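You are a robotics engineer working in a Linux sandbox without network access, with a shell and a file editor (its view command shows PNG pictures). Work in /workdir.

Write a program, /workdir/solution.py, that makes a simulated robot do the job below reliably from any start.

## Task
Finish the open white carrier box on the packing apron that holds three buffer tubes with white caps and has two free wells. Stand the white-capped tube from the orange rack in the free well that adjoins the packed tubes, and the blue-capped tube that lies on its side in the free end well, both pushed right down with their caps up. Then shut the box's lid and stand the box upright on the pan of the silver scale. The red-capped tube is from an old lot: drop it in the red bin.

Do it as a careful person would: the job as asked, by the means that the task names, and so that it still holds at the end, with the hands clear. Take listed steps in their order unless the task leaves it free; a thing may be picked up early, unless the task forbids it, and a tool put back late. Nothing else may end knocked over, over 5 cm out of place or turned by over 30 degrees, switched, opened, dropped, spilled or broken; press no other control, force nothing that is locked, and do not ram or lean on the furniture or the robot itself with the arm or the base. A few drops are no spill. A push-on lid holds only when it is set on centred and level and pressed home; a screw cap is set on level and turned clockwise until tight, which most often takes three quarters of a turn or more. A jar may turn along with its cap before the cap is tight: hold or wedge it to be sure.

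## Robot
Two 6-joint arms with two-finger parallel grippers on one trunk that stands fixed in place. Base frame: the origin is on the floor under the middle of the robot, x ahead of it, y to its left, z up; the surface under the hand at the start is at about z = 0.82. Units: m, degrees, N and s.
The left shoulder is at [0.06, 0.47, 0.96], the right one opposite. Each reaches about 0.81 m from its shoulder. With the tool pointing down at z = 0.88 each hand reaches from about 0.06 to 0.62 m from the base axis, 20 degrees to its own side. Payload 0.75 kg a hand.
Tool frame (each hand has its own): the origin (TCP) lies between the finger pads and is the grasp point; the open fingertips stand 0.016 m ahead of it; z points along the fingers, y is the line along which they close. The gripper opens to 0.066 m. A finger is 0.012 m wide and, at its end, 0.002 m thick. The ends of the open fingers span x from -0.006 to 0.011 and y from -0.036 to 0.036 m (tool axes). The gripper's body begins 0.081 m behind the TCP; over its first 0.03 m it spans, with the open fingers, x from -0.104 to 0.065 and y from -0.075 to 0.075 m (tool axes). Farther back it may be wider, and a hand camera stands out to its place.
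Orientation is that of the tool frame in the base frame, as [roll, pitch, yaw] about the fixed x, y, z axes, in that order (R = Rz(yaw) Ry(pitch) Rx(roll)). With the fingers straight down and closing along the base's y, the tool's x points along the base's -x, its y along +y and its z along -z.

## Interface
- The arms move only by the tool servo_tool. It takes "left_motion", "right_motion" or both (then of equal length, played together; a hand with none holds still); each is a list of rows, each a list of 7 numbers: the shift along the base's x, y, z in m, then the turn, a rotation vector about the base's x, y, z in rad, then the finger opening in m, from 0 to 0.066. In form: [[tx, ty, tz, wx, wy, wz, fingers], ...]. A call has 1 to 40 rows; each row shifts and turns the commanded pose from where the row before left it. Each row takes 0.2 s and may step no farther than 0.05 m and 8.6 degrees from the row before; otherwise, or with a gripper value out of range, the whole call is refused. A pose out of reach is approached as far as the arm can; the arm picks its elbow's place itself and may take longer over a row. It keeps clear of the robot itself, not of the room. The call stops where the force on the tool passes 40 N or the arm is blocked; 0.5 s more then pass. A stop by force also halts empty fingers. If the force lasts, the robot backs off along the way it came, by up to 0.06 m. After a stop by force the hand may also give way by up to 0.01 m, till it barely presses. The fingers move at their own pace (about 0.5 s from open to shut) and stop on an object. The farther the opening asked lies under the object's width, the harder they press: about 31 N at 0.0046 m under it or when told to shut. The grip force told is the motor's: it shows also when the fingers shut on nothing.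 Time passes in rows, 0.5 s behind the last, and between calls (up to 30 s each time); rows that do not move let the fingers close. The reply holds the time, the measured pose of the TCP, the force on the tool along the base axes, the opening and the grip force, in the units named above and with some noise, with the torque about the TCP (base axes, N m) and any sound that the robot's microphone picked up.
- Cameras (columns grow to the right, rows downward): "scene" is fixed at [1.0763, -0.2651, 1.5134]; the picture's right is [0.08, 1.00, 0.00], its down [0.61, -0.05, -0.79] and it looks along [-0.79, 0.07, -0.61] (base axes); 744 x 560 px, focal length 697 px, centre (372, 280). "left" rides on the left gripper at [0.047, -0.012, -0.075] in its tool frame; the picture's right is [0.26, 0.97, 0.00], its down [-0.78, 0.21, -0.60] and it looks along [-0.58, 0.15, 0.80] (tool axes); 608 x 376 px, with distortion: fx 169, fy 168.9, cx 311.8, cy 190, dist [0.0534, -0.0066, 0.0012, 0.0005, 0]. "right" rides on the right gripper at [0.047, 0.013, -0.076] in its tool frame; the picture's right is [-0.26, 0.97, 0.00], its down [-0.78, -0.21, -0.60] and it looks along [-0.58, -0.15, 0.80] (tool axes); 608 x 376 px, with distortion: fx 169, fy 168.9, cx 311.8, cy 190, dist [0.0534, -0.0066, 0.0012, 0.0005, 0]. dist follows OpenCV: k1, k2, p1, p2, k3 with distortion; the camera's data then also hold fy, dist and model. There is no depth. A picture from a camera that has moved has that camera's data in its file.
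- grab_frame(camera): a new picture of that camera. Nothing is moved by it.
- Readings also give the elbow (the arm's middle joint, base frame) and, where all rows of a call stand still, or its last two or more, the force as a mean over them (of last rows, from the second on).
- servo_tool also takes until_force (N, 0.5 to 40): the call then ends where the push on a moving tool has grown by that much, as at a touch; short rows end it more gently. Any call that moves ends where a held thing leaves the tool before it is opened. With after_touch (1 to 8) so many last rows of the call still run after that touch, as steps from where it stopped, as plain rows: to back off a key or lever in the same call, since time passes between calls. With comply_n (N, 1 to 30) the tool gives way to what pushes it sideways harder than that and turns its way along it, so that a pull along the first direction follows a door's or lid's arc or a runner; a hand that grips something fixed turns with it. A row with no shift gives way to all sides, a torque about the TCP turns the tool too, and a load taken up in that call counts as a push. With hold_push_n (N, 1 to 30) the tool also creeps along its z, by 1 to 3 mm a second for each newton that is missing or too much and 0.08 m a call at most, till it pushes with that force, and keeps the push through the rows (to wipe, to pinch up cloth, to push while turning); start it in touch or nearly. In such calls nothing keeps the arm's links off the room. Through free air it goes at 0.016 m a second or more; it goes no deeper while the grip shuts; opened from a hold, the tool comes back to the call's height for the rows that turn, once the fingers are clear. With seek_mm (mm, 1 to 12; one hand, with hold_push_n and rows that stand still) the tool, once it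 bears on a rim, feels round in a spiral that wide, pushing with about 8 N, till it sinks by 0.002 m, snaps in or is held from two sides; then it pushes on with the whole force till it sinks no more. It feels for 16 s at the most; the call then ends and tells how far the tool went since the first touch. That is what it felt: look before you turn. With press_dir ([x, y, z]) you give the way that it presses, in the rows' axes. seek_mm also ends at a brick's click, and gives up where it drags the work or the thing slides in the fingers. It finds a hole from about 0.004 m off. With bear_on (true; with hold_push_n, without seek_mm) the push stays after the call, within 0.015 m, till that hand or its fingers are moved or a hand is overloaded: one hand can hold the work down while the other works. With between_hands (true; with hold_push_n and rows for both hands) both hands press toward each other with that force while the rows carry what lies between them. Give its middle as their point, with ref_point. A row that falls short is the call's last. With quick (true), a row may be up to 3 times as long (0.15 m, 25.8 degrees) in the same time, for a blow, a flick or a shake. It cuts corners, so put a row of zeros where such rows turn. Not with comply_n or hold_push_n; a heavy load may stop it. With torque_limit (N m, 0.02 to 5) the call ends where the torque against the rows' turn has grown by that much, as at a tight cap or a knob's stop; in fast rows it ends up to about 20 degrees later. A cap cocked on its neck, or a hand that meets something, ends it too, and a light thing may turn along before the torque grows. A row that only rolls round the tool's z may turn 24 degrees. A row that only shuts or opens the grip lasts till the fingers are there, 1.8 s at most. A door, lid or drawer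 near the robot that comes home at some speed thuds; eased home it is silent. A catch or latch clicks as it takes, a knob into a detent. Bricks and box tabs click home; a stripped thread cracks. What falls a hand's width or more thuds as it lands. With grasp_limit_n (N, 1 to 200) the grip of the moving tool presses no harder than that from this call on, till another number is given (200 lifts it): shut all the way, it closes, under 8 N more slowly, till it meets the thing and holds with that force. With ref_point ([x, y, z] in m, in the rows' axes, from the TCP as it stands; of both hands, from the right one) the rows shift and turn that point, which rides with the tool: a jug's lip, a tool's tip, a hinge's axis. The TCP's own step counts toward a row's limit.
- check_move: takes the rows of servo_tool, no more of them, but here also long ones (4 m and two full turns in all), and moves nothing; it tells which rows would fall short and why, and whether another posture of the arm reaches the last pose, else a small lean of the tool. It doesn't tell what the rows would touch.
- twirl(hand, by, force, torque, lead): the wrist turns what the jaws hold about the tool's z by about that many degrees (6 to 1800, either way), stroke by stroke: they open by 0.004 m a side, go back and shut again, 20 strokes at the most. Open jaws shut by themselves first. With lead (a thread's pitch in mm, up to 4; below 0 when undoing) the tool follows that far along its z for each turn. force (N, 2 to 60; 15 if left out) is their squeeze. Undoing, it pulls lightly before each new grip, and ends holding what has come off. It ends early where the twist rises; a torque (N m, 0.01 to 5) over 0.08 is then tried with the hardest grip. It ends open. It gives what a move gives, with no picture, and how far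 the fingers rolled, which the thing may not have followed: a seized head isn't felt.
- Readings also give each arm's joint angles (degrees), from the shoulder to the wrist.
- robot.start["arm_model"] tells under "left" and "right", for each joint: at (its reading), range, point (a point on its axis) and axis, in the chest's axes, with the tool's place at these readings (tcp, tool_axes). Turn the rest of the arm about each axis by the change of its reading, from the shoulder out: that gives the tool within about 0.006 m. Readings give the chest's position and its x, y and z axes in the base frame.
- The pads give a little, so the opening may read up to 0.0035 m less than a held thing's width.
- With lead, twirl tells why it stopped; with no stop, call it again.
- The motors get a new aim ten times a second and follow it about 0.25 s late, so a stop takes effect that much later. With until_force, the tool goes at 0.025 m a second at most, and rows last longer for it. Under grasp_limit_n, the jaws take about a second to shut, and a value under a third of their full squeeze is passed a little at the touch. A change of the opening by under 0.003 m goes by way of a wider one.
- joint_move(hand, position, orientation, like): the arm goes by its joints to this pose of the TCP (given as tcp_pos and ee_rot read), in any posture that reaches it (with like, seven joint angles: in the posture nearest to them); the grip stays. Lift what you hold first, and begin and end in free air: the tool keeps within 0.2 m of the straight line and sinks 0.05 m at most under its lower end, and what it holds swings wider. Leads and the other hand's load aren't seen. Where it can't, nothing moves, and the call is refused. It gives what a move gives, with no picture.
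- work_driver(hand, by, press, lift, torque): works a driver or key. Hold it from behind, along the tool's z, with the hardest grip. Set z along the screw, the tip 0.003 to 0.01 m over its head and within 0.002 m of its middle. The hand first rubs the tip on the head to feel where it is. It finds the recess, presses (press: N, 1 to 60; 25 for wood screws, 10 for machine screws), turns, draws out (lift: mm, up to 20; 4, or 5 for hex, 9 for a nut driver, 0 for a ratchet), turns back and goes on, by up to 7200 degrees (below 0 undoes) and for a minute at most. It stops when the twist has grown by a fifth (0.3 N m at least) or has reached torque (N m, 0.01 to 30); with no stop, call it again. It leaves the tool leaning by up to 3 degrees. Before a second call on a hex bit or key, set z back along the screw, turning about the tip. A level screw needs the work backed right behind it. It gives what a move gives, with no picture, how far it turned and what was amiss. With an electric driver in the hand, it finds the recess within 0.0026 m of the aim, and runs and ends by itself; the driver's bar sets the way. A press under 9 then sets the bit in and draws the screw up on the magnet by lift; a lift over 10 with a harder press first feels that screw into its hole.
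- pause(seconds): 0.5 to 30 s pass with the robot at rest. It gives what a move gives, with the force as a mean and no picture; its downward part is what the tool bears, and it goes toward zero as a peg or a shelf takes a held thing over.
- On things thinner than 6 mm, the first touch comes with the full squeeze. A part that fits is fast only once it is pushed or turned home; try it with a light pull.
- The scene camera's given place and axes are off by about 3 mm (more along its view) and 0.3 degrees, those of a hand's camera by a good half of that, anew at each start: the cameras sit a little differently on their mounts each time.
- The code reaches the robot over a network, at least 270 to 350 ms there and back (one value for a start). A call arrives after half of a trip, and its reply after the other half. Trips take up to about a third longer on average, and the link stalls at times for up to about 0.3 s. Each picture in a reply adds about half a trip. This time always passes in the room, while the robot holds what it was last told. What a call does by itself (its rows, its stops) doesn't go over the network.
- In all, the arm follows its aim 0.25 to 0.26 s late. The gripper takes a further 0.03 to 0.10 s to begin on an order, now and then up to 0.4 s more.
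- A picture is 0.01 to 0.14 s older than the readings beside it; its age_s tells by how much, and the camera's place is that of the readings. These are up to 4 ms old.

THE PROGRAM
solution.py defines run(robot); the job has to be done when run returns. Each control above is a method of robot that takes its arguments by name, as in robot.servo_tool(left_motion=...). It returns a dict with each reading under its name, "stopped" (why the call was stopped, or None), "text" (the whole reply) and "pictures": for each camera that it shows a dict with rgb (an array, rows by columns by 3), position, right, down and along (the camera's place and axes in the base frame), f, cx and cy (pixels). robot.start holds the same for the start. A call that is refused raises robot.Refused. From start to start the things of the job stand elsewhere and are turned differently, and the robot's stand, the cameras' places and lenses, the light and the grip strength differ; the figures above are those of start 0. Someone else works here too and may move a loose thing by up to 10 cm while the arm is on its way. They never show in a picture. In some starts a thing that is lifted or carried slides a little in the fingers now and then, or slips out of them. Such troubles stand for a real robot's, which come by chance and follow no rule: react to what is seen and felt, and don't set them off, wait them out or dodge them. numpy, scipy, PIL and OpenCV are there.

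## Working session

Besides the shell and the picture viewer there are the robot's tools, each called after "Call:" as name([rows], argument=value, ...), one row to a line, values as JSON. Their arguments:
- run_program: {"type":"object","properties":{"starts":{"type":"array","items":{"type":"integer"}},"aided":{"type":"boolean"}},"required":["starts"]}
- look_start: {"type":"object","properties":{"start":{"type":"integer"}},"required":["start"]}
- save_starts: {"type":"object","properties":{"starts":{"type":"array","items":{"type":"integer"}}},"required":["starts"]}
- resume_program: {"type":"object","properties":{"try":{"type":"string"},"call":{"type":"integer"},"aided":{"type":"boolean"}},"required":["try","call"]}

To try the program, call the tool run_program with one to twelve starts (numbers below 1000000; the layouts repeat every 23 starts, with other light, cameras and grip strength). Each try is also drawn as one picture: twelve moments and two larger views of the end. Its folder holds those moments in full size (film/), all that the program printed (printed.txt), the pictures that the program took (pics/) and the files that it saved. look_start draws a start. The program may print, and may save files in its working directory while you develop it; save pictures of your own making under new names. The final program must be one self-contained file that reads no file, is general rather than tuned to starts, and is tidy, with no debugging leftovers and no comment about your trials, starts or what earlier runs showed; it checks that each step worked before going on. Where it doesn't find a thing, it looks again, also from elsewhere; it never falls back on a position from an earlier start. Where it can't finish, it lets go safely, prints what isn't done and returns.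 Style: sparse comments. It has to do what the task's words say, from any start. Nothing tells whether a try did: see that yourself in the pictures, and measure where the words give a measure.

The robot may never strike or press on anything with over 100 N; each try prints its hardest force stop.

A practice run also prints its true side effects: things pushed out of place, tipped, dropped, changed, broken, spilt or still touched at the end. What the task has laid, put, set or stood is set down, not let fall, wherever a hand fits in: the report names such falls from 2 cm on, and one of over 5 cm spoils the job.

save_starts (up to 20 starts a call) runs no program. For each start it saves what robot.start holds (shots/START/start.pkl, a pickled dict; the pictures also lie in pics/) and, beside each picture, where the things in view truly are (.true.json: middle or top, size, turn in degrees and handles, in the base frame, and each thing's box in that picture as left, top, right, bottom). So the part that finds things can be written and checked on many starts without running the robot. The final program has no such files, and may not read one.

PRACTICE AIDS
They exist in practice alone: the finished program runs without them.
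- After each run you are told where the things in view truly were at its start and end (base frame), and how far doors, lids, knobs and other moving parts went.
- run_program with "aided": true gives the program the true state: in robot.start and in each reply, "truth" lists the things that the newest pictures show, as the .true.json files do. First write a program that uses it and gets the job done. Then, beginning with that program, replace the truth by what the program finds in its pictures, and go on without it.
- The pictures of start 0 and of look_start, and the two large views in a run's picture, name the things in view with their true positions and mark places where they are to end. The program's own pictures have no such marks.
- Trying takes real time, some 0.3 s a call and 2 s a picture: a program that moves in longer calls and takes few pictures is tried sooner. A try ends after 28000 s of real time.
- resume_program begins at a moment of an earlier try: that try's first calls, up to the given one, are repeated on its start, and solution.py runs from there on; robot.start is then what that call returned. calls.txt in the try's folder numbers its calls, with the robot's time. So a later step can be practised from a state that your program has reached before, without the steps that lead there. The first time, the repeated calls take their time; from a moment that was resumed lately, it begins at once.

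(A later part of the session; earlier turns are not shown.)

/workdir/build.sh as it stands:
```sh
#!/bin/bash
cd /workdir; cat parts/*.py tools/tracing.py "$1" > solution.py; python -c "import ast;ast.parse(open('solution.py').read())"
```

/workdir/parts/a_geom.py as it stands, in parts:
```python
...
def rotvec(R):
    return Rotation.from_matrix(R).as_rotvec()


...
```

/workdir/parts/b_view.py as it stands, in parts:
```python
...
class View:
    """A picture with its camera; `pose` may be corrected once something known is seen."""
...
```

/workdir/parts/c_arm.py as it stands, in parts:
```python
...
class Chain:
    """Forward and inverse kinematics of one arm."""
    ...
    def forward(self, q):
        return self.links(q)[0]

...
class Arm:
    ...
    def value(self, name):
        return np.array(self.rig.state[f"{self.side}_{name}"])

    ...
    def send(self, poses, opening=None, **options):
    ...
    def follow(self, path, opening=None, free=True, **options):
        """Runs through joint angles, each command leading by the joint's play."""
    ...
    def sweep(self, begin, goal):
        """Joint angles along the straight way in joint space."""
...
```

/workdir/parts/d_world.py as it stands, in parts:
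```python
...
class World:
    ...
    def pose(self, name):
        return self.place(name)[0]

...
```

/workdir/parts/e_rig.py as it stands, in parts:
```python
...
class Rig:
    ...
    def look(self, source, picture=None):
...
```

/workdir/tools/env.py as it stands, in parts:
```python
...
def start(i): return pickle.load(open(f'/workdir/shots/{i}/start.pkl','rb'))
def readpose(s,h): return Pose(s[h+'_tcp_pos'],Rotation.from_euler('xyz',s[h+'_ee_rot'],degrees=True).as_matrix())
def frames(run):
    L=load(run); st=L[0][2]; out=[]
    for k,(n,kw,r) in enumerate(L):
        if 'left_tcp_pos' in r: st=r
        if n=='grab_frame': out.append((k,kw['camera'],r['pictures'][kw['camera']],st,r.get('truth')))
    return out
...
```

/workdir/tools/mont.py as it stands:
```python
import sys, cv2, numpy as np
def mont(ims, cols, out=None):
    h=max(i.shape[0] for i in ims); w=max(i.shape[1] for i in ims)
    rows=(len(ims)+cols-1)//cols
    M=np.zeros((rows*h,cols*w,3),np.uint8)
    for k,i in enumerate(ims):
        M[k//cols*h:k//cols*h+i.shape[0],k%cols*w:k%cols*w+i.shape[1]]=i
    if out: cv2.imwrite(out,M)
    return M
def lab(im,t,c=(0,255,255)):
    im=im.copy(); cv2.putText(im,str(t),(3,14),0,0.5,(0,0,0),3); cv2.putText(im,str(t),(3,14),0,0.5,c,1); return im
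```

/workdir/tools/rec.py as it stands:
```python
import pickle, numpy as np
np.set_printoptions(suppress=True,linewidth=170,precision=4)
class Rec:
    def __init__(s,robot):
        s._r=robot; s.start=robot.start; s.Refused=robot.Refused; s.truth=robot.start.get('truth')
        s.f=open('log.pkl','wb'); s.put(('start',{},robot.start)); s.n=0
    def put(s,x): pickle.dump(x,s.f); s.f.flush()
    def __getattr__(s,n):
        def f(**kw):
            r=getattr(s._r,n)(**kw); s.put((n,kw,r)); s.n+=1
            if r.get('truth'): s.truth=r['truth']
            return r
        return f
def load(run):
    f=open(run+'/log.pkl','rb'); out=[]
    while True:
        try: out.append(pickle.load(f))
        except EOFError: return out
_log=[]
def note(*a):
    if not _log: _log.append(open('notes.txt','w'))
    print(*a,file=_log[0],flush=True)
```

```bash
cd /workdir; cat runs/009_start3/notes.txt | tail -n +90 | grep -v -E "^  see " | sed -E 's/want.*play \[[^]]*\]//; s/sd \[[^]]*\]//' | cut -c1-200 | head -70; grep -m2 stopped runs/009_start3/notes.txt | sed 's/.*stopped/stopped/'
```

```text
tube in box [-0.1 -1.2 35.9] tilt [-0.1 -0. ]  F [ -4.3 -17.3  -1.7] [([0.399, 0.114, 0.879], 1, -119.0)] [([0.4, 0.13, 0.845], 0, -90.0)]
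z 0.031 miss [0.4 1.1 0.7]  
z 0.026 miss [0.5 0.2 1.6]  
box [-3.3 1.7 -0.1 -0.0 -0.1 -0.1] held [0.4 0.3 -0.6 -0.3 -1.2 0.0]
tube in box [-0.1 -0.9 27.9] tilt [-0.  -0.2]  F [ 6.5 19.3  1.6] [([0.399, 0.114, 0.871], 1, -119.0)] [([0.4, 0.13, 0.845], 0, -90.0)]
z 0.04 miss [1.3 2.3 13.3]  
== offset [-1.5 0.0 0.0]
z 0.044 miss [1.7 0.3 8.0]  
z 0.039 miss [-0.6 0.6 5.4]  
z 0.036 miss [-0.5 -0.3 4.2]  
z 0.036 miss [0.4 -0.1 1.5]  
box [-3.3 1.5 -0.1 0.0 -0.1 -0.1] held [0.5 0.3 -0.5 -0.5 -1.2 0.0]
tube in box [-1.5 0.4 38.3] tilt [-0.4 -0.2]  F [2.7 9.5 5.5] [([0.398, 0.115, 0.881], 1, -119.0)] [([0.4, 0.13, 0.845], 0, -90.0)]
z 0.031 miss [3.2 0.2 1.4]  
z 0.026 miss [3.0 0.3 6.5]  
box [-3.6 1.9 -0.1 0.0 -0.2 -0.1] held [0.3 0.2 -0.5 -0.5 -1.3 0.1]
tube in box [1.1 -0.3 33.6] tilt [-0.7 -0.3]  F [ 5.  11.9  7.5] [([0.398, 0.115, 0.876], 4, -119.0)] [([0.399, 0.13, 0.845], 1, -90.0)]
z 0.04 miss [-1.5 -1.2 -4.1]  
== offset [0.0 1.5 0.0]
z 0.044 miss [-1.9 0.3 2.7]  
z 0.039 miss [-1.7 -0.9 -2.1]  
z 0.036 miss [0.1 2.8 4.3]  
z 0.036 miss [0.1 1.6 3.6]  
z 0.036 miss [-0.6 -0.1 1.9]  stopped in row 4 (right hand): the force on the tool passed its limit at 40 N (the readings are from after the stop); the commanded pose is now the measured one
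box [-5.0 1.6 -0.1 0.2 -0.2 -1.2] held [0.2 -0.0 -0.4 -0.6 -1.1 0.1]
tube in box [1.5 1.4 39.2] tilt [-0.   0.4]  F [ -6.6 -23.8  -2.3] [([0.397, 0.117, 0.882], 5, -119.0)] [([0.397, 0.13, 0.845], 0, -93.0)]
z 0.031 miss [1.4 0.3 2.9]  
z 0.026 miss [1.5 1.8 7.4]  
box [-5.6 2.9 -0.1 0.0 -0.3 -2.0] held [0.2 -0.1 -0.4 -0.7 -1.0 0.0]
tube in box [1.4 1.6 34.2] tilt [-0.8 -0.7]  F [ 6.3 21.5  6.1] [([0.396, 0.118, 0.877], 4, -120.0)] [([0.397, 0.132, 0.845], 0, -93.0)]
z 0.04 miss [-1.0 0.7 6.6]  
== offset [2.0 0.0 0.0]
z 0.044 miss [-1.9 1.6 3.0]  
z 0.039 miss [-1.2 -0.6 -5.4]  
z 0.036 miss [0.2 0.8 2.6]  stopped in row 4 (right hand): the force on the tool passed its limit at 40 N (the readings are from after the stop); the commanded pose is now the measured one
z 0.036 miss [0.1 1.4 7.6]  
z 0.036 miss [-1.0 -0.7 -1.7]  
box [-6.2 2.7 -0.1 0.0 -0.3 -2.4] held [0.1 -0.2 -0.3 -0.7 -0.9 0.0]
tube in box [1.2 -0.3 34.8] tilt [-0.1  0.1]  F [ 0.1 -1.4  3.1] [([0.395, 0.117, 0.877], 4, -121.0)] [([0.397, 0.131, 0.845], 0, -93.0)]
z 0.031 miss [0.6 0.0 2.1]  
z 0.026 miss [1.4 2.9 6.8]  
box [-6.1 4.3 -0.2 -0.2 -0.3 -2.7] held [0.0 -0.2 -0.3 -0.7 -0.8 0.0]
tube in box [2.5 0.9 33.5] tilt [-0.5 -1. ]  F [ 4.9 16.8  7.2] [([0.396, 0.119, 0.876], 5, -121.0)] [([0.397, 0.134, 0.845], 0, -93.0)]
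z 0.04 miss [-0.5 -0.4 0.5]  
== offset [0.0 -2.0 0.0]
z 0.044 miss [1.1 -0.0 0.6]  stopped in row 4 (right hand): the force on the tool passed its limit at 40 N (the readings are from after the stop); the commanded pose is now the measured one
z 0.039 miss [0.0 1.3 6.2]  
z 0.036 miss [0.3 -0.6 -1.1]  
z 0.036 miss [-0.0 -0.3 -0.2]  
box [-6.7 4.5 -0.2 -0.2 -0.4 -3.7] held [1.2 -2.1 -0.3 1.0 0.3 0.1]
tube in box [3.3 -1.9 36.6] tilt [1.8 0.1]  F [ -2.8 -13.   -0.6] [([0.393, 0.117, 0.88], 6, -122.0)] [([0.396, 0.134, 0.845], 0, -94.0)]
z 0.031 miss [4.2 0.7 1.8]  
z 0.026 miss [3.2 0.0 7.0]  
box [-7.6 4.3 -0.2 0.0 -0.5 -4.0] held [1.3 -2.2 -0.3 1.0 0.3 0.1]
tube in box [3.9 -1.5 34.4] tilt [-0.8 -0.4]  F [ -7.6 -28.8   4.9] [([0.391, 0.117, 0.877], 4, -123.0)] [([0.395, 0.133, 0.845], 0, -95.0)]
z 0.04 miss [-1.4 -1.5 -6.0]  
== offset [-3.0 0.0 0.0]
z 0.044 miss [-2.0 -0.7 -4.4]  
z 0.039 miss [-2.5 -0.9 -4.8]  
z 0.036 miss [-0.9 0.2 -0.4]  
z 0.036 miss [-0.5 0.7 0.7]  
z 0.036 miss [-0.5 0.2 1.5]  
box [-7.6 4.3 -0.2 0.0 -0.5 -4.0] held [0.9 -2.0 -0.3 1.0 0.3 0.1]
tube in box [-4.6 0.2 38.1] tilt [ 0.1 -0.1]  F [ 0.1 -2.2 -5.2] [([0.384, 0.119, 0.881], 5, -123.0)] [([0.387, 0.132, 0.845], 0, -101.0)]
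z 0.031 miss [2.7 -0.3 0.6]  
z 0.026 miss [3.4 0.2 5.4]  
box [-7.6 4.3 -0.2 0.0 -0.5 -4.0] held [0.8 -2.1 -0.3 1.1 0.2 0.1]
tube in box [-0.4 0.1 32.2] tilt [-0.4 -1. ]  F [ 4.  11.5  6.6] [([0.386, 0.119, 0.876], 11, -123.0)] [([0.386, 0.132, 0.845], 1, -101.0)]
z 0.04 miss [-1.1 -0.7 -1.7]  
== offset [0.0 -3.0 0.0]
stopped in row 4 (right hand): the force on the tool passed its limit at 40 N (the readings are from after the stop); the commanded pose is now the measured one
stopped in row 4 (right hand): the force on the tool passed its limit at 40 N (the readings are from after the stop); the commanded pose is now the measured one
```

```bash
cd /workdir; cat > exp3.py <<'E'

def run(robot):
    robot=Rec(robot); rig=Rig(robot); W=rig.world; L,R=rig.arms['left'],rig.arms['right']
    L.follow(L.sweep(L.q,np.radians([10,-10,100,0,80,10])))
    R.follow(R.sweep(R.q,np.radians([55,28,78,-40,35,50])))
    def exact():
        rig.look('right'); return R.q.copy()
    aim=R.aim.copy(); log=[]
    def step(d,tag,n=1,still=0):
        nonlocal aim
        aims=[aim+np.radians(d)*(i+1)/n for i in range(n)]; aim=aims[-1]
        R.send([R.chain.forward(a) for a in aims+[aim]*still]); q1=R.q.copy(); q=exact()
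        log.append((tag,aim.copy(),q1,q)); note(tag,'lag',np.degrees(aim-q).round(2),'creep',np.degrees(q-q1).round(2),R.value('ft_force'),rig.state['stopped'] or '')
    step(np.ones(6)*4,'in',6,2)
    for i in range(14): step(np.ones(6)*.1,'small')
    for i in range(4): step(np.zeros(6),'zero')
    robot.pause(seconds=5); step(np.zeros(6),'paused')
    for i in range(8): step(np.ones(6)*.4,'mid',4)
    for i in range(10): step(-np.ones(6)*.35,'back',1)
    import pickle; pickle.dump(log,open('fine.pkl','wb'))
E
./build.sh exp3.py
```

```text
(no output)
```

Call:
run_program(starts=[3], aided=true)

```text
start 3: the program ran to its end; ended at 88 s after 79 calls; force stops 0; side effects: none; picture: runs/010_start3/film.png
truly, at the start (base frame, m): packed small tube middle [0.636, -0.062, 0.846], turned -90.0 degrees; fourth well of the carrier box in dial pocket 3 top [0.4, 0.115, 0.822], turned -90.0 degrees; loose small tube middle [0.433, -0.023, 0.826], turned 0.0 degrees; last well of the carrier box in dial pocket 3 top [0.4, 0.1, 0.822], turned -90.0 degrees; box lid middle [0.417, 0.13, 0.883], turned to 120.0 degrees (shut 0.0, open 115.0); carrier box middle [0.4, 0.13, 0.845], turned -90.0 degrees; check scale pan top [0.368, -0.13, 0.838], turned -90.0 degrees; red-capped old-lot tube middle [0.53, -0.281, 0.83], turned -101.0 degrees; reject bin middle [0.298, -0.388, 0.855], turned -175.0 degrees; check scale tare button middle [0.292, -0.175, 0.839], slid to -0.0 (shut 0.0, open 0.002); check scale middle [0.35, -0.13, 0.829], turned -90.0 degrees; packed small tube middle [0.4, 0.13, 0.845], turned -16.0 degrees; packed small tube middle [0.4, 0.145, 0.845], turned -53.0 degrees; packed small tube middle [0.4, 0.16, 0.845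], turned -90.0 degrees; box lid middle [0.567, 0.05, 0.889], turned to 120.0 degrees (shut 0.0, open 115.0); carrier box middle [0.55, 0.05, 0.851], turned -90.0 degrees
truly, at the end (base frame, m): packed small tube middle [0.636, -0.062, 0.846], turned -90.0 degrees; fourth well of the carrier box in dial pocket 3 top [0.4, 0.115, 0.822], turned -90.0 degrees; loose small tube middle [0.433, -0.023, 0.826], turned 0.0 degrees; last well of the carrier box in dial pocket 3 top [0.4, 0.1, 0.822], turned -90.0 degrees; box lid middle [0.417, 0.13, 0.883], turned to 120.0 degrees (shut 0.0, open 115.0); carrier box middle [0.4, 0.13, 0.845], turned -90.0 degrees; check scale pan top [0.367, -0.13, 0.838], turned -91.0 degrees; red-capped old-lot tube middle [0.53, -0.281, 0.83], turned -101.0 degrees; reject bin middle [0.298, -0.388, 0.855], turned -175.0 degrees; check scale middle [0.349, -0.129, 0.829], turned -91.0 degrees; carrier box middle [0.55, 0.05, 0.851], turned -90.0 degrees; packed small tube middle [0.4, 0.13, 0.845], turned -16.0 degrees; box lid middle [0.567, 0.05, 0.889], turned to 120.0 degrees (shut 0.0, open 115.0); packed small tube middle [0.4, 0.145, 0.845], turned -53.0 degrees; packed small tube middle [0.4, 0.16, 0.845], turned -90.0 degrees; check scale tare button middle [0.29, -0.174, 0.839], slid to -0.0 (shut 0.0, open 0.002)
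truly, parts that move: box lid turns from 0 (shut) to 115 (open) degrees: 120 at the start, 120 to 120 on the way, 120 at the end; check scale tare button slides from 0 (shut) to 2 (open) mm: -0 at the start, -0 to -0 on the way, -0 at the end; box lid turns from 0 (shut) to 115 (open) degrees: 120 at the start, 120 to 120 on the way, 120 at the end; box lid turns from 0 (shut) to 115 (open) degrees: 120 at the start, 120 to 120 on the way, 120 at the end; check button slides from 0 (shut) to 4 (open) mm: -0 at the start, -0 to -0 on the way, -0 at the end; index button slides from 0 (shut) to 4 (open) mm: -0 at the start, -0 to -0 on the way, -0 at the end; hood light switch turns from 0 (shut) to 90 (open) degrees: 90 at the start, 90 to 90 on the way, 90 at the end
```

```bash
cd /workdir; cat runs/010_start3/notes.txt | cut -c1-150
```

```text
in lag [-0.07 -0.33 -0.22 -0.07  0.2  -0.42] creep [ 0.02 -0.16  0.17  0.03 -0.03  0.04] [-1.8 -1.6  2.9] 
small lag [-0.   -0.31 -0.16  0.02  0.26 -0.42] creep [ 0.05 -0.11  0.09  0.04 -0.02  0.04] [0.3 0.2 5.2] 
small lag [ 0.03 -0.34 -0.09 -0.01  0.11 -0.37] creep [ 0.13 -0.08  0.09 -0.03 -0.07  0.09] [ 0.2 -2.1  2.8] 
small lag [ 0.02 -0.28 -0.13  0.3   0.18 -0.63] creep [ 0.05 -0.09  0.11 -0.06 -0.06  0.04] [3.4 3.9 6.3] 
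small lag [-0.04 -0.29 -0.1   0.28  0.03 -0.52] creep [ 0.05 -0.08  0.06  0.06 -0.02  0.04] [2.  0.1 4.9] 
small lag [-0.04 -0.38  0.01  0.27 -0.15 -0.46] creep [ 0.14 -0.05  0.    0.08  0.09 -0.03] [-0.2 -2.9  3.2] 
small lag [ 0.02 -0.3   0.03 -0.17 -0.03 -0.36] creep [ 0.08 -0.08  0.06  0.02 -0.03 -0.02] [ 0.1 -0.8  5.1] 
small lag [ 0.1  -0.24  0.01 -0.59  0.04  0.4 ] creep [ 0.07 -0.07  0.04  0.06  0.03  0.01] [1.3 1.3 3.2] 
small lag [ 0.21 -0.1  -0.31 -0.3   0.16  0.21] creep [ 0.06 -0.12  0.1  -0.04 -0.05  0.11] [3.3 5.2 5.6] 
small lag [ 0.02 -0.32 -0.21 -0.34 -0.19  0.11] creep [ 0.05 -0.08  0.04  0.19  0.13 -0.09] [-3.4 -8.3  2.4] 
small lag [ 0.06 -0.26 -0.15 -0.08 -0.11 -0.06] creep [ 0.05 -0.12  0.11  0.04 -0.02 -0.02] [2.8 4.4 5.6] 
small lag [-0.06 -0.22 -0.49  0.51  0.31 -0.74] creep [ 0.1  -0.14  0.21 -0.05 -0.06  0.05] [3.7 4.8 5.7] 
small lag [ 0.06 -0.25 -0.39 -0.13  0.34 -0.22] creep [ 0.04 -0.05  0.01  0.08 -0.01 -0.06] [-2.4 -4.   2.8] 
small lag [ 0.1  -0.36 -0.31 -0.31 -0.01  0.02] creep [ 0.04 -0.07 -0.01  0.06  0.02  0.  ] [ -5.1 -10.9   2.1] 
small lag [ 0.1  -0.31 -0.15 -0.24  0.05  0.11] creep [ 0.08 -0.09  0.06 -0.02  0.    0.01] [-2.4 -6.   3.5] 
zero lag [ 0.1  -0.35 -0.19 -0.21  0.06  0.07] creep [ 0.06 -0.09  0.05  0.08 -0.   -0.05] [-0.1 -1.5  4.3] 
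zero lag [ 0.11 -0.37 -0.27 -0.22  0.11  0.09] creep [ 0.02 -0.12  0.09  0.07 -0.06 -0.07] [ 0.5 -1.6  3.9] 
zero lag [ 0.09 -0.39 -0.32 -0.2   0.13  0.07] creep [ 0.04 -0.12  0.09  0.05  0.   -0.05] [-0.3 -2.3  2.8] 
zero lag [ 0.07 -0.42 -0.3  -0.16  0.1   0.05] creep [ 0.07 -0.1   0.06  0.01 -0.01 -0.03] [-1.2 -1.8  2.8] 
paused lag [ 0.03 -0.56 -0.33 -0.15  0.11  0.04] creep [ 0.07 -0.07  0.04 -0.    0.02 -0.02] [-1.  -3.   1.8] 
mid lag [ 0.12 -0.23 -0.05 -0.18  0.1   0.24] creep [ 0.05 -0.06  0.03  0.02  0.01 -0.02] [ 0.5 -1.7  3.8] 
mid lag [ 0.18 -0.22 -0.12 -0.24  0.19  0.13] creep [ 0.14  0.04  0.04 -0.    0.13 -0.02] [2.1 0.8 4.7] 
mid lag [ 0.14 -0.28  0.12 -0.42  0.11  0.31] creep [ 0.09 -0.06  0.08  0.07  0.01  0.  ] [2.7 3.  3.9] 
mid lag [ 0.2  -0.08 -0.05 -0.4   0.29  0.76] creep [ 0.07 -0.1   0.09  0.07 -0.03 -0.04] [ 0.9 -0.5  4.3] 
mid lag [0.37 0.26 0.38 0.33 0.26 0.94] creep [ 0.07 -0.11  0.08  0.04  0.   -0.03] [2.8 0.4 7.3] 
mid lag [0.52 0.66 0.54 1.38 0.55 1.38] creep [ 0.07 -0.12  0.1   0.07  0.01 -0.16] [10.2  8.7 11.6] 
mid lag [0.8  1.22 0.72 1.49 0.74 1.99] creep [ 0.06 -0.14  0.11  0.17  0.1  -0.07] [ 9.   7.  13.1] 
mid lag [0.82 1.63 1.01 1.74 0.6  2.24] creep [ 0.09 -0.08  0.04  0.   -0.   -0.03] [ 9.7  6.3 17.6] 
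back lag [0.44 1.3  0.64 1.39 0.22 1.87] creep [ 0.06 -0.09  0.04  0.12 -0.03 -0.  ] [ 2.  -3.7 15.1] 
back lag [0.18 0.96 0.29 0.81 0.01 1.46] creep [ 0.04 -0.1   0.07  0.04 -0.1   0.06] [-1.3 -3.7 13.6] 
back lag [-0.09  0.62 -0.03  0.26 -0.12  0.79] creep [ 0.05 -0.08  0.03  0.04 -0.04 -0.02] [-1.7  0.8 14.2] 
back lag [-0.42  0.28 -0.42  0.42 -0.33  0.06] creep [ 0.07 -0.14  0.09 -0.07 -0.05  0.06] [-7.  -7.  10.9] 
back lag [-0.5  -0.04 -0.69  0.18 -0.11 -0.21] creep [ 0.01 -0.09  0.08 -0.08 -0.17  0.07] [-6.9 -6.8  8. ] 
back lag [-0.12 -0.38 -0.72 -0.35 -0.26  0.31] creep [ 0.08 -0.16  0.09 -0.2  -0.04  0.11] [ -8.5 -16.8   2.3] 
back lag [-0.3  -0.79 -0.63 -0.29 -0.48 -0.17] creep [ 0.02 -0.12 -0.14  0.01  0.    0.04] [ -8.3 -11.9   1. ] 
back lag [-0.28 -1.13 -0.86  0.   -0.16 -0.25] creep [-0.04 -0.1   0.02  0.05 -0.15 -0.04] [-5.  -8.2 -1.3] 
back lag [-0.23 -1.45 -0.73 -0.32 -0.34 -0.4 ] creep [ 0.02 -0.11  0.04  0.03 -0.06 -0.04] [-5.8 -9.  -2.1] 
back lag [-0.28 -1.78 -0.96 -0.3  -0.22 -0.33] creep [ 0.05 -0.07 -0.01 -0.05 -0.02  0.04] [-4.3 -6.2 -4.5] 
```

```bash
cd /workdir; cat > t.py <<'E'
exec(open('tools/env.py').read())
for run in ('007_start0','007_start3'):
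  for cam in ('left','right'):
    A=[];b=[];rs=[]
    for k,c,pic,st,tr in frames('runs/'+run):
        if c!=cam: continue
        t=readpose(st,cam); v=View(pic); A.append(np.hstack([t.R,np.eye(3)])); b.append(v.pose.p-t.p); rs.append((t.R,v.pose.R))
    A=np.vstack(A); b=np.concatenate(b); x=np.linalg.lstsq(A,b,rcond=None)[0]; x0=np.linalg.lstsq(A[:,:3],b,rcond=None)[0]
    M=Rotation.from_matrix([a.T@c for a,c in rs]).mean().as_matrix()
    e=np.array([rotvec(M.T@a.T@c) for a,c in rs])
    print(run,cam,(x*1e3).round(2),'res',(A@x-b).std()*1e3,'rigid',(A[:,:3]@x0-b).std()*1e3,'rot sd',np.degrees(e.std(0)).round(3))
log=pickle.load(open('runs/010_start3/fine.pkl','rb')); ch=Chain(start(3),'right')
for tag,aim,q1,q in log[:24]:
    a,b=ch.forward(aim),ch.forward(q); print(tag,((b.p-a.p)*1e3).round(1),np.degrees(rotvec(b.R@a.R.T)).round(2))
E
python t.py
```

```text
007_start0 left [ 47.31 -12.39 -76.69   0.96  -0.88  -1.74] res 0.3622294110965053 rigid 0.6015143309317068 rot sd [0.156 0.078 0.164]
007_start0 right [ 47.06  11.98 -75.82   0.64  -0.13  -0.5 ] res 0.36838014659895635 rigid 0.4200791890422237 rot sd [0.176 0.107 0.146]
007_start3 left [ 47.17 -12.28 -76.42  -0.84  -0.12  -1.61] res 0.3810678010639799 rigid 0.6183512264907948 rot sd [0.119 0.101 0.1  ]
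007_start3 right [ 46.65  10.97 -75.38  -1.52   1.24  -0.26] res 0.42336021184453876 rigid 0.5960475368258019 rot sd [0.194 0.162 0.081]
in [-1.4 -0.  -4.7] [-0.04  0.41 -0.18]
small [-0.5 -0.  -3.9] [ 0.04  0.28 -0.18]
small [-0.2 -0.5 -3.9] [-0.06  0.3  -0.26]
small [ 0.3 -0.5 -3.2] [ 0.01  0.1  -0.3 ]
small [-0.2 -0.4 -3.2] [-0.14  0.1  -0.23]
small [-0.  -0.7 -3.7] [-0.32  0.12 -0.29]
small [-0.3 -0.3 -3.1] [ 0.02  0.37 -0.39]
small [-0.4 -0.4 -3. ] [-0.12  0.48 -0.01]
small [ 0.3 -2.1 -3.2] [-0.2   0.36 -0.09]
small [-1.2 -1.9 -5.2] [-0.53  0.55 -0.18]
small [-0.2 -1.6 -3.8] [-0.38  0.31 -0.2 ]
small [-0.9 -1.2 -4.4] [-0.18  0.07 -0.15]
small [-0.9 -1.2 -4.8] [-0.09  0.4  -0.12]
small [-0.8 -2.3 -5.9] [-0.46  0.57 -0.23]
small [-0.2 -1.4 -4.3] [-0.32  0.38 -0.09]
zero [-0.3 -1.5 -4.8] [-0.36  0.4  -0.1 ]
zero [-0.5 -1.8 -5.5] [-0.41  0.45 -0.08]
zero [-0.7 -1.9 -6. ] [-0.46  0.47 -0.06]
zero [-0.8 -1.8 -6.2] [-0.49  0.46 -0.05]
paused [-1.2 -1.9 -7.6] [-0.62  0.52 -0.  ]
mid [ 0.4 -0.8 -2.7] [-0.2   0.21  0.04]
mid [ 0.5 -1.2 -3. ] [-0.1   0.29 -0.1 ]
mid [ 0.4 -0.1 -2.4] [-0.03  0.32 -0.02]
mid [ 0.6 -0.3 -1.3] [-0.07  0.19  0.39]
```

```bash
cd /workdir; cat > exp3.py <<'E'

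def run(robot):
    robot=Rec(robot); rig=Rig(robot); W=rig.world; L,R=rig.arms['left'],rig.arms['right']
    L.follow(L.sweep(L.q,np.radians([10,-10,100,0,80,10])))
    R.follow(R.sweep(R.q,np.radians([45,18,72,-40,45,50])))
    aim=R.aim.copy(); log=[]; D=np.array([1,-1,1,1,1,1.])
    def step(d,tag,n=1,still=0,**o):
        nonlocal aim
        aims=[aim+np.radians(d)*(i+1)/n for i in range(n)]; aim=aims[-1]
        R.send([R.chain.forward(a) for a in aims+[aim]*still],**o)
        log.append((tag,aim.copy(),R.q.copy(),R.value('tcp_pos'),R.value('ee_rot'),rig.state['stopped']))
    sg=1
    for tag,n,still,o in (('one',1,0,{}),('four',4,0,{}),('still',1,4,{}),('ten',10,0,{}),('until',2,0,dict(until_force=35)),('one',1,0,{})):
        step(sg*D*4,'in',6,2)
        for i in range(16): step(sg*D*.5,tag,n,still,**o)
        sg=-sg
    import pickle; pickle.dump(log,open('fine.pkl','wb'))
E
./build.sh exp3.py; cat > t.py <<'E'
exec(open('tools/env.py').read())
import itertools
log=pickle.load(open(glob.glob('runs/011_start3/fine.pkl')[0],'rb')); ch=Chain(start(3),'right')
for tag,g in itertools.groupby(log,lambda r:r[0]):
    if tag=='in': continue
    g=list(g); E=[]
    for _,aim,q,p,rot,st in g:
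        a=ch.forward(aim); E.append(np.r_[(p-a.p)*1e3,np.degrees(rotvec(Rotation.from_euler('xyz',rot,degrees=True).as_matrix()@a.R.T)),np.degrees(aim-q)])
    E=np.array(E); t=np.arange(len(E)); E0=E-np.array([np.polyval(np.polyfit(t,e,1),t) for e in E.T]).T
    print(tag,'sd',E0.std(0).round(2),'ac1',((E0[1:]*E0[:-1]).mean(0)/E0.var(0))[:6].round(1),sum(r[-1] is not None for r in g))
    if tag in('one',): print(E[:,:6].T.round(1))
E
```

```text
(no output)
```

Call:
run_program(starts=[3])

```text
start 3: the program ran to its end; ended at 187 s after 104 calls; force stops 0; side effects: none; picture: runs/011_start3/film.png
truly, at the start (base frame, m): packed small tube middle [0.636, -0.062, 0.846], turned -90.0 degrees; fourth well of the carrier box in dial pocket 3 top [0.4, 0.115, 0.822], turned -90.0 degrees; loose small tube middle [0.433, -0.023, 0.826], turned 0.0 degrees; last well of the carrier box in dial pocket 3 top [0.4, 0.1, 0.822], turned -90.0 degrees; box lid middle [0.417, 0.13, 0.883], turned to 120.0 degrees (shut 0.0, open 115.0); carrier box middle [0.4, 0.13, 0.845], turned -90.0 degrees; check scale pan top [0.368, -0.13, 0.838], turned -90.0 degrees; red-capped old-lot tube middle [0.53, -0.281, 0.83], turned -101.0 degrees; reject bin middle [0.298, -0.388, 0.855], turned -175.0 degrees; check scale tare button middle [0.292, -0.175, 0.839], slid to -0.0 (shut 0.0, open 0.002); check scale middle [0.35, -0.13, 0.829], turned -90.0 degrees; packed small tube middle [0.4, 0.13, 0.845], turned -16.0 degrees; packed small tube middle [0.4, 0.145, 0.845], turned -53.0 degrees; packed small tube middle [0.4, 0.16, 0.845], turned -90.0 degrees; box lid middle [0.567, 0.05, 0.889], turned to 120.0 degrees (shut 0.0, open 115.0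); carrier box middle [0.55, 0.05, 0.851], turned -90.0 degrees
truly, at the end (base frame, m): packed small tube middle [0.636, -0.062, 0.846], turned -90.0 degrees; fourth well of the carrier box in dial pocket 3 top [0.4, 0.115, 0.822], turned -90.0 degrees; loose small tube middle [0.433, -0.023, 0.826], turned 0.0 degrees; last well of the carrier box in dial pocket 3 top [0.4, 0.1, 0.822], turned -90.0 degrees; box lid middle [0.417, 0.13, 0.883], turned to 120.0 degrees (shut 0.0, open 115.0); carrier box middle [0.4, 0.13, 0.845], turned -90.0 degrees; check scale pan top [0.368, -0.13, 0.838], turned -90.0 degrees; red-capped old-lot tube middle [0.53, -0.281, 0.83], turned -101.0 degrees; reject bin middle [0.298, -0.388, 0.855], turned -175.0 degrees; check button middle [0.546, 0.449, 0.895], slid to -0.0 (shut 0.0, open 0.004); index button middle [0.546, 0.513, 0.895], slid to -0.0 (shut 0.0, open 0.004); box lid middle [0.567, 0.05, 0.889], turned to 120.0 degrees (shut 0.0, open 115.0); tube rack middle [0.645, -0.115, 0.831], turned -94.0 degrees; carrier box middle [0.55, 0.05, 0.851], turned -90.0 degrees; steel tray middle [0.535, -0.285, 0.828], turned -95.0 degrees; marker pen middle [0.715, -0.115, 0.829], turned -84.0 degrees
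truly, parts that move: box lid turns from 0 (shut) to 115 (open) degrees: 120 at the start, 120 to 120 on the way, 120 at the end; check scale tare button slides from 0 (shut) to 2 (open) mm: -0 at the start, -0 to -0 on the way, -0 at the end; box lid turns from 0 (shut) to 115 (open) degrees: 120 at the start, 120 to 120 on the way, 120 at the end; box lid turns from 0 (shut) to 115 (open) degrees: 120 at the start, 120 to 120 on the way, 120 at the end; check button slides from 0 (shut) to 4 (open) mm: -0 at the start, -0 to -0 on the way, -0 at the end; index button slides from 0 (shut) to 4 (open) mm: -0 at the start, -0 to -0 on the way, -0 at the end; hood light switch turns from 0 (shut) to 90 (open) degrees: 90 at the start, 90 to 90 on the way, 90 at the end
```

```bash
cd /workdir; python t.py
```

```text
one sd [0.47 0.42 0.78 0.13 0.11 0.12 0.09 0.1  0.17 0.24 0.16 0.29] ac1 [ 0.3  0.1  0.5 -0.1 -0.   0.7] 0
[[  5.7   5.9   5.8   5.9   5.3   6.    5.8   5.4   4.7   4.6   5.    4.4   4.8   5.6   6.    4.6]
 [  5.    5.5   4.9   4.7   4.9   4.1   4.    4.1   4.9   4.4   4.3   5.2   4.7   4.5   3.7   4.7]
 [-24.9 -24.8 -23.5 -22.9 -22.2 -21.4 -20.6 -20.7 -21.8 -21.  -21.2 -21.5 -20.5 -19.9 -20.5 -18.6]
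 [ -1.7  -1.8  -1.7  -1.7  -1.9  -1.5  -1.7  -1.8  -1.8  -1.5  -1.6  -1.5  -1.6  -1.9  -1.7  -1.6]
 [  1.4   1.6   1.3   1.4   1.5   1.6   1.4   1.3   1.5   1.4   1.2   1.3   1.    1.1   1.2   1. ]
 [ -0.1  -0.1  -0.1  -0.    0.    0.   -0.    0.1   0.1   0.1   0.1  -0.3  -0.3  -0.2  -0.3  -0.2]]
four sd [0.33 0.51 0.9  0.18 0.15 0.09 0.05 0.06 0.1  0.14 0.17 0.14] ac1 [ 0.  -0.2 -0.  -0.  -0.4 -0.3] 0
still sd [0.29 0.6  0.47 0.12 0.13 0.13 0.08 0.13 0.21 0.14 0.24 0.16] ac1 [ 0.   0.1  0.2 -0.4 -0.3  0.4] 0
ten sd [0.67 0.59 0.7  0.13 0.12 0.12 0.11 0.11 0.2  0.21 0.19 0.25] ac1 [ 0.1  0.5 -0.2  0.3 -0.4 -0.5] 0
until sd [0.57 0.45 0.66 0.07 0.12 0.15 0.1  0.09 0.19 0.23 0.16 0.31] ac1 [ 0.3  0.1  0.4 -0.2 -0.1  0.2] 0
one sd [0.29 0.65 0.43 0.12 0.14 0.15 0.08 0.12 0.18 0.2  0.2  0.24] ac1 [ 0.1  0.3  0.1 -0.1 -0.1 -0.4] 0
[[-0.9 -0.9 -0.5 -0.5 -0.9 -1.1 -0.5 -0.4 -0.5 -0.8 -0.   0.3 -0.3 -0.4 -0.1  0.6]
 [-0.  -1.1 -1.4 -0.3 -0.5 -0.6  0.2 -0.5  0.3 -0.4 -0.7 -1.1 -0.7  1.   0.8  1.6]
 [-4.4 -3.8 -4.9 -5.6 -5.3 -5.2 -5.1 -5.2 -4.7 -4.9 -4.9 -5.6 -4.5 -5.5 -5.6 -5.4]
 [-0.6 -0.6 -0.6 -0.6 -0.6 -0.6 -0.8 -0.4 -0.5 -0.5 -0.7 -0.7 -0.3 -0.4 -0.2 -0.5]
 [ 1.2  1.   1.4  1.3  1.1  1.   1.1  1.2  1.3  1.3  1.4  1.2  1.1  1.3  1.4  1. ]
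 [-0.2  0.1 -0.2 -0.3 -0.1 -0.3  0.1 -0.2 -0.1  0.1 -0.  -0.2  0.  -0.2 -0.3  0.2]]
```

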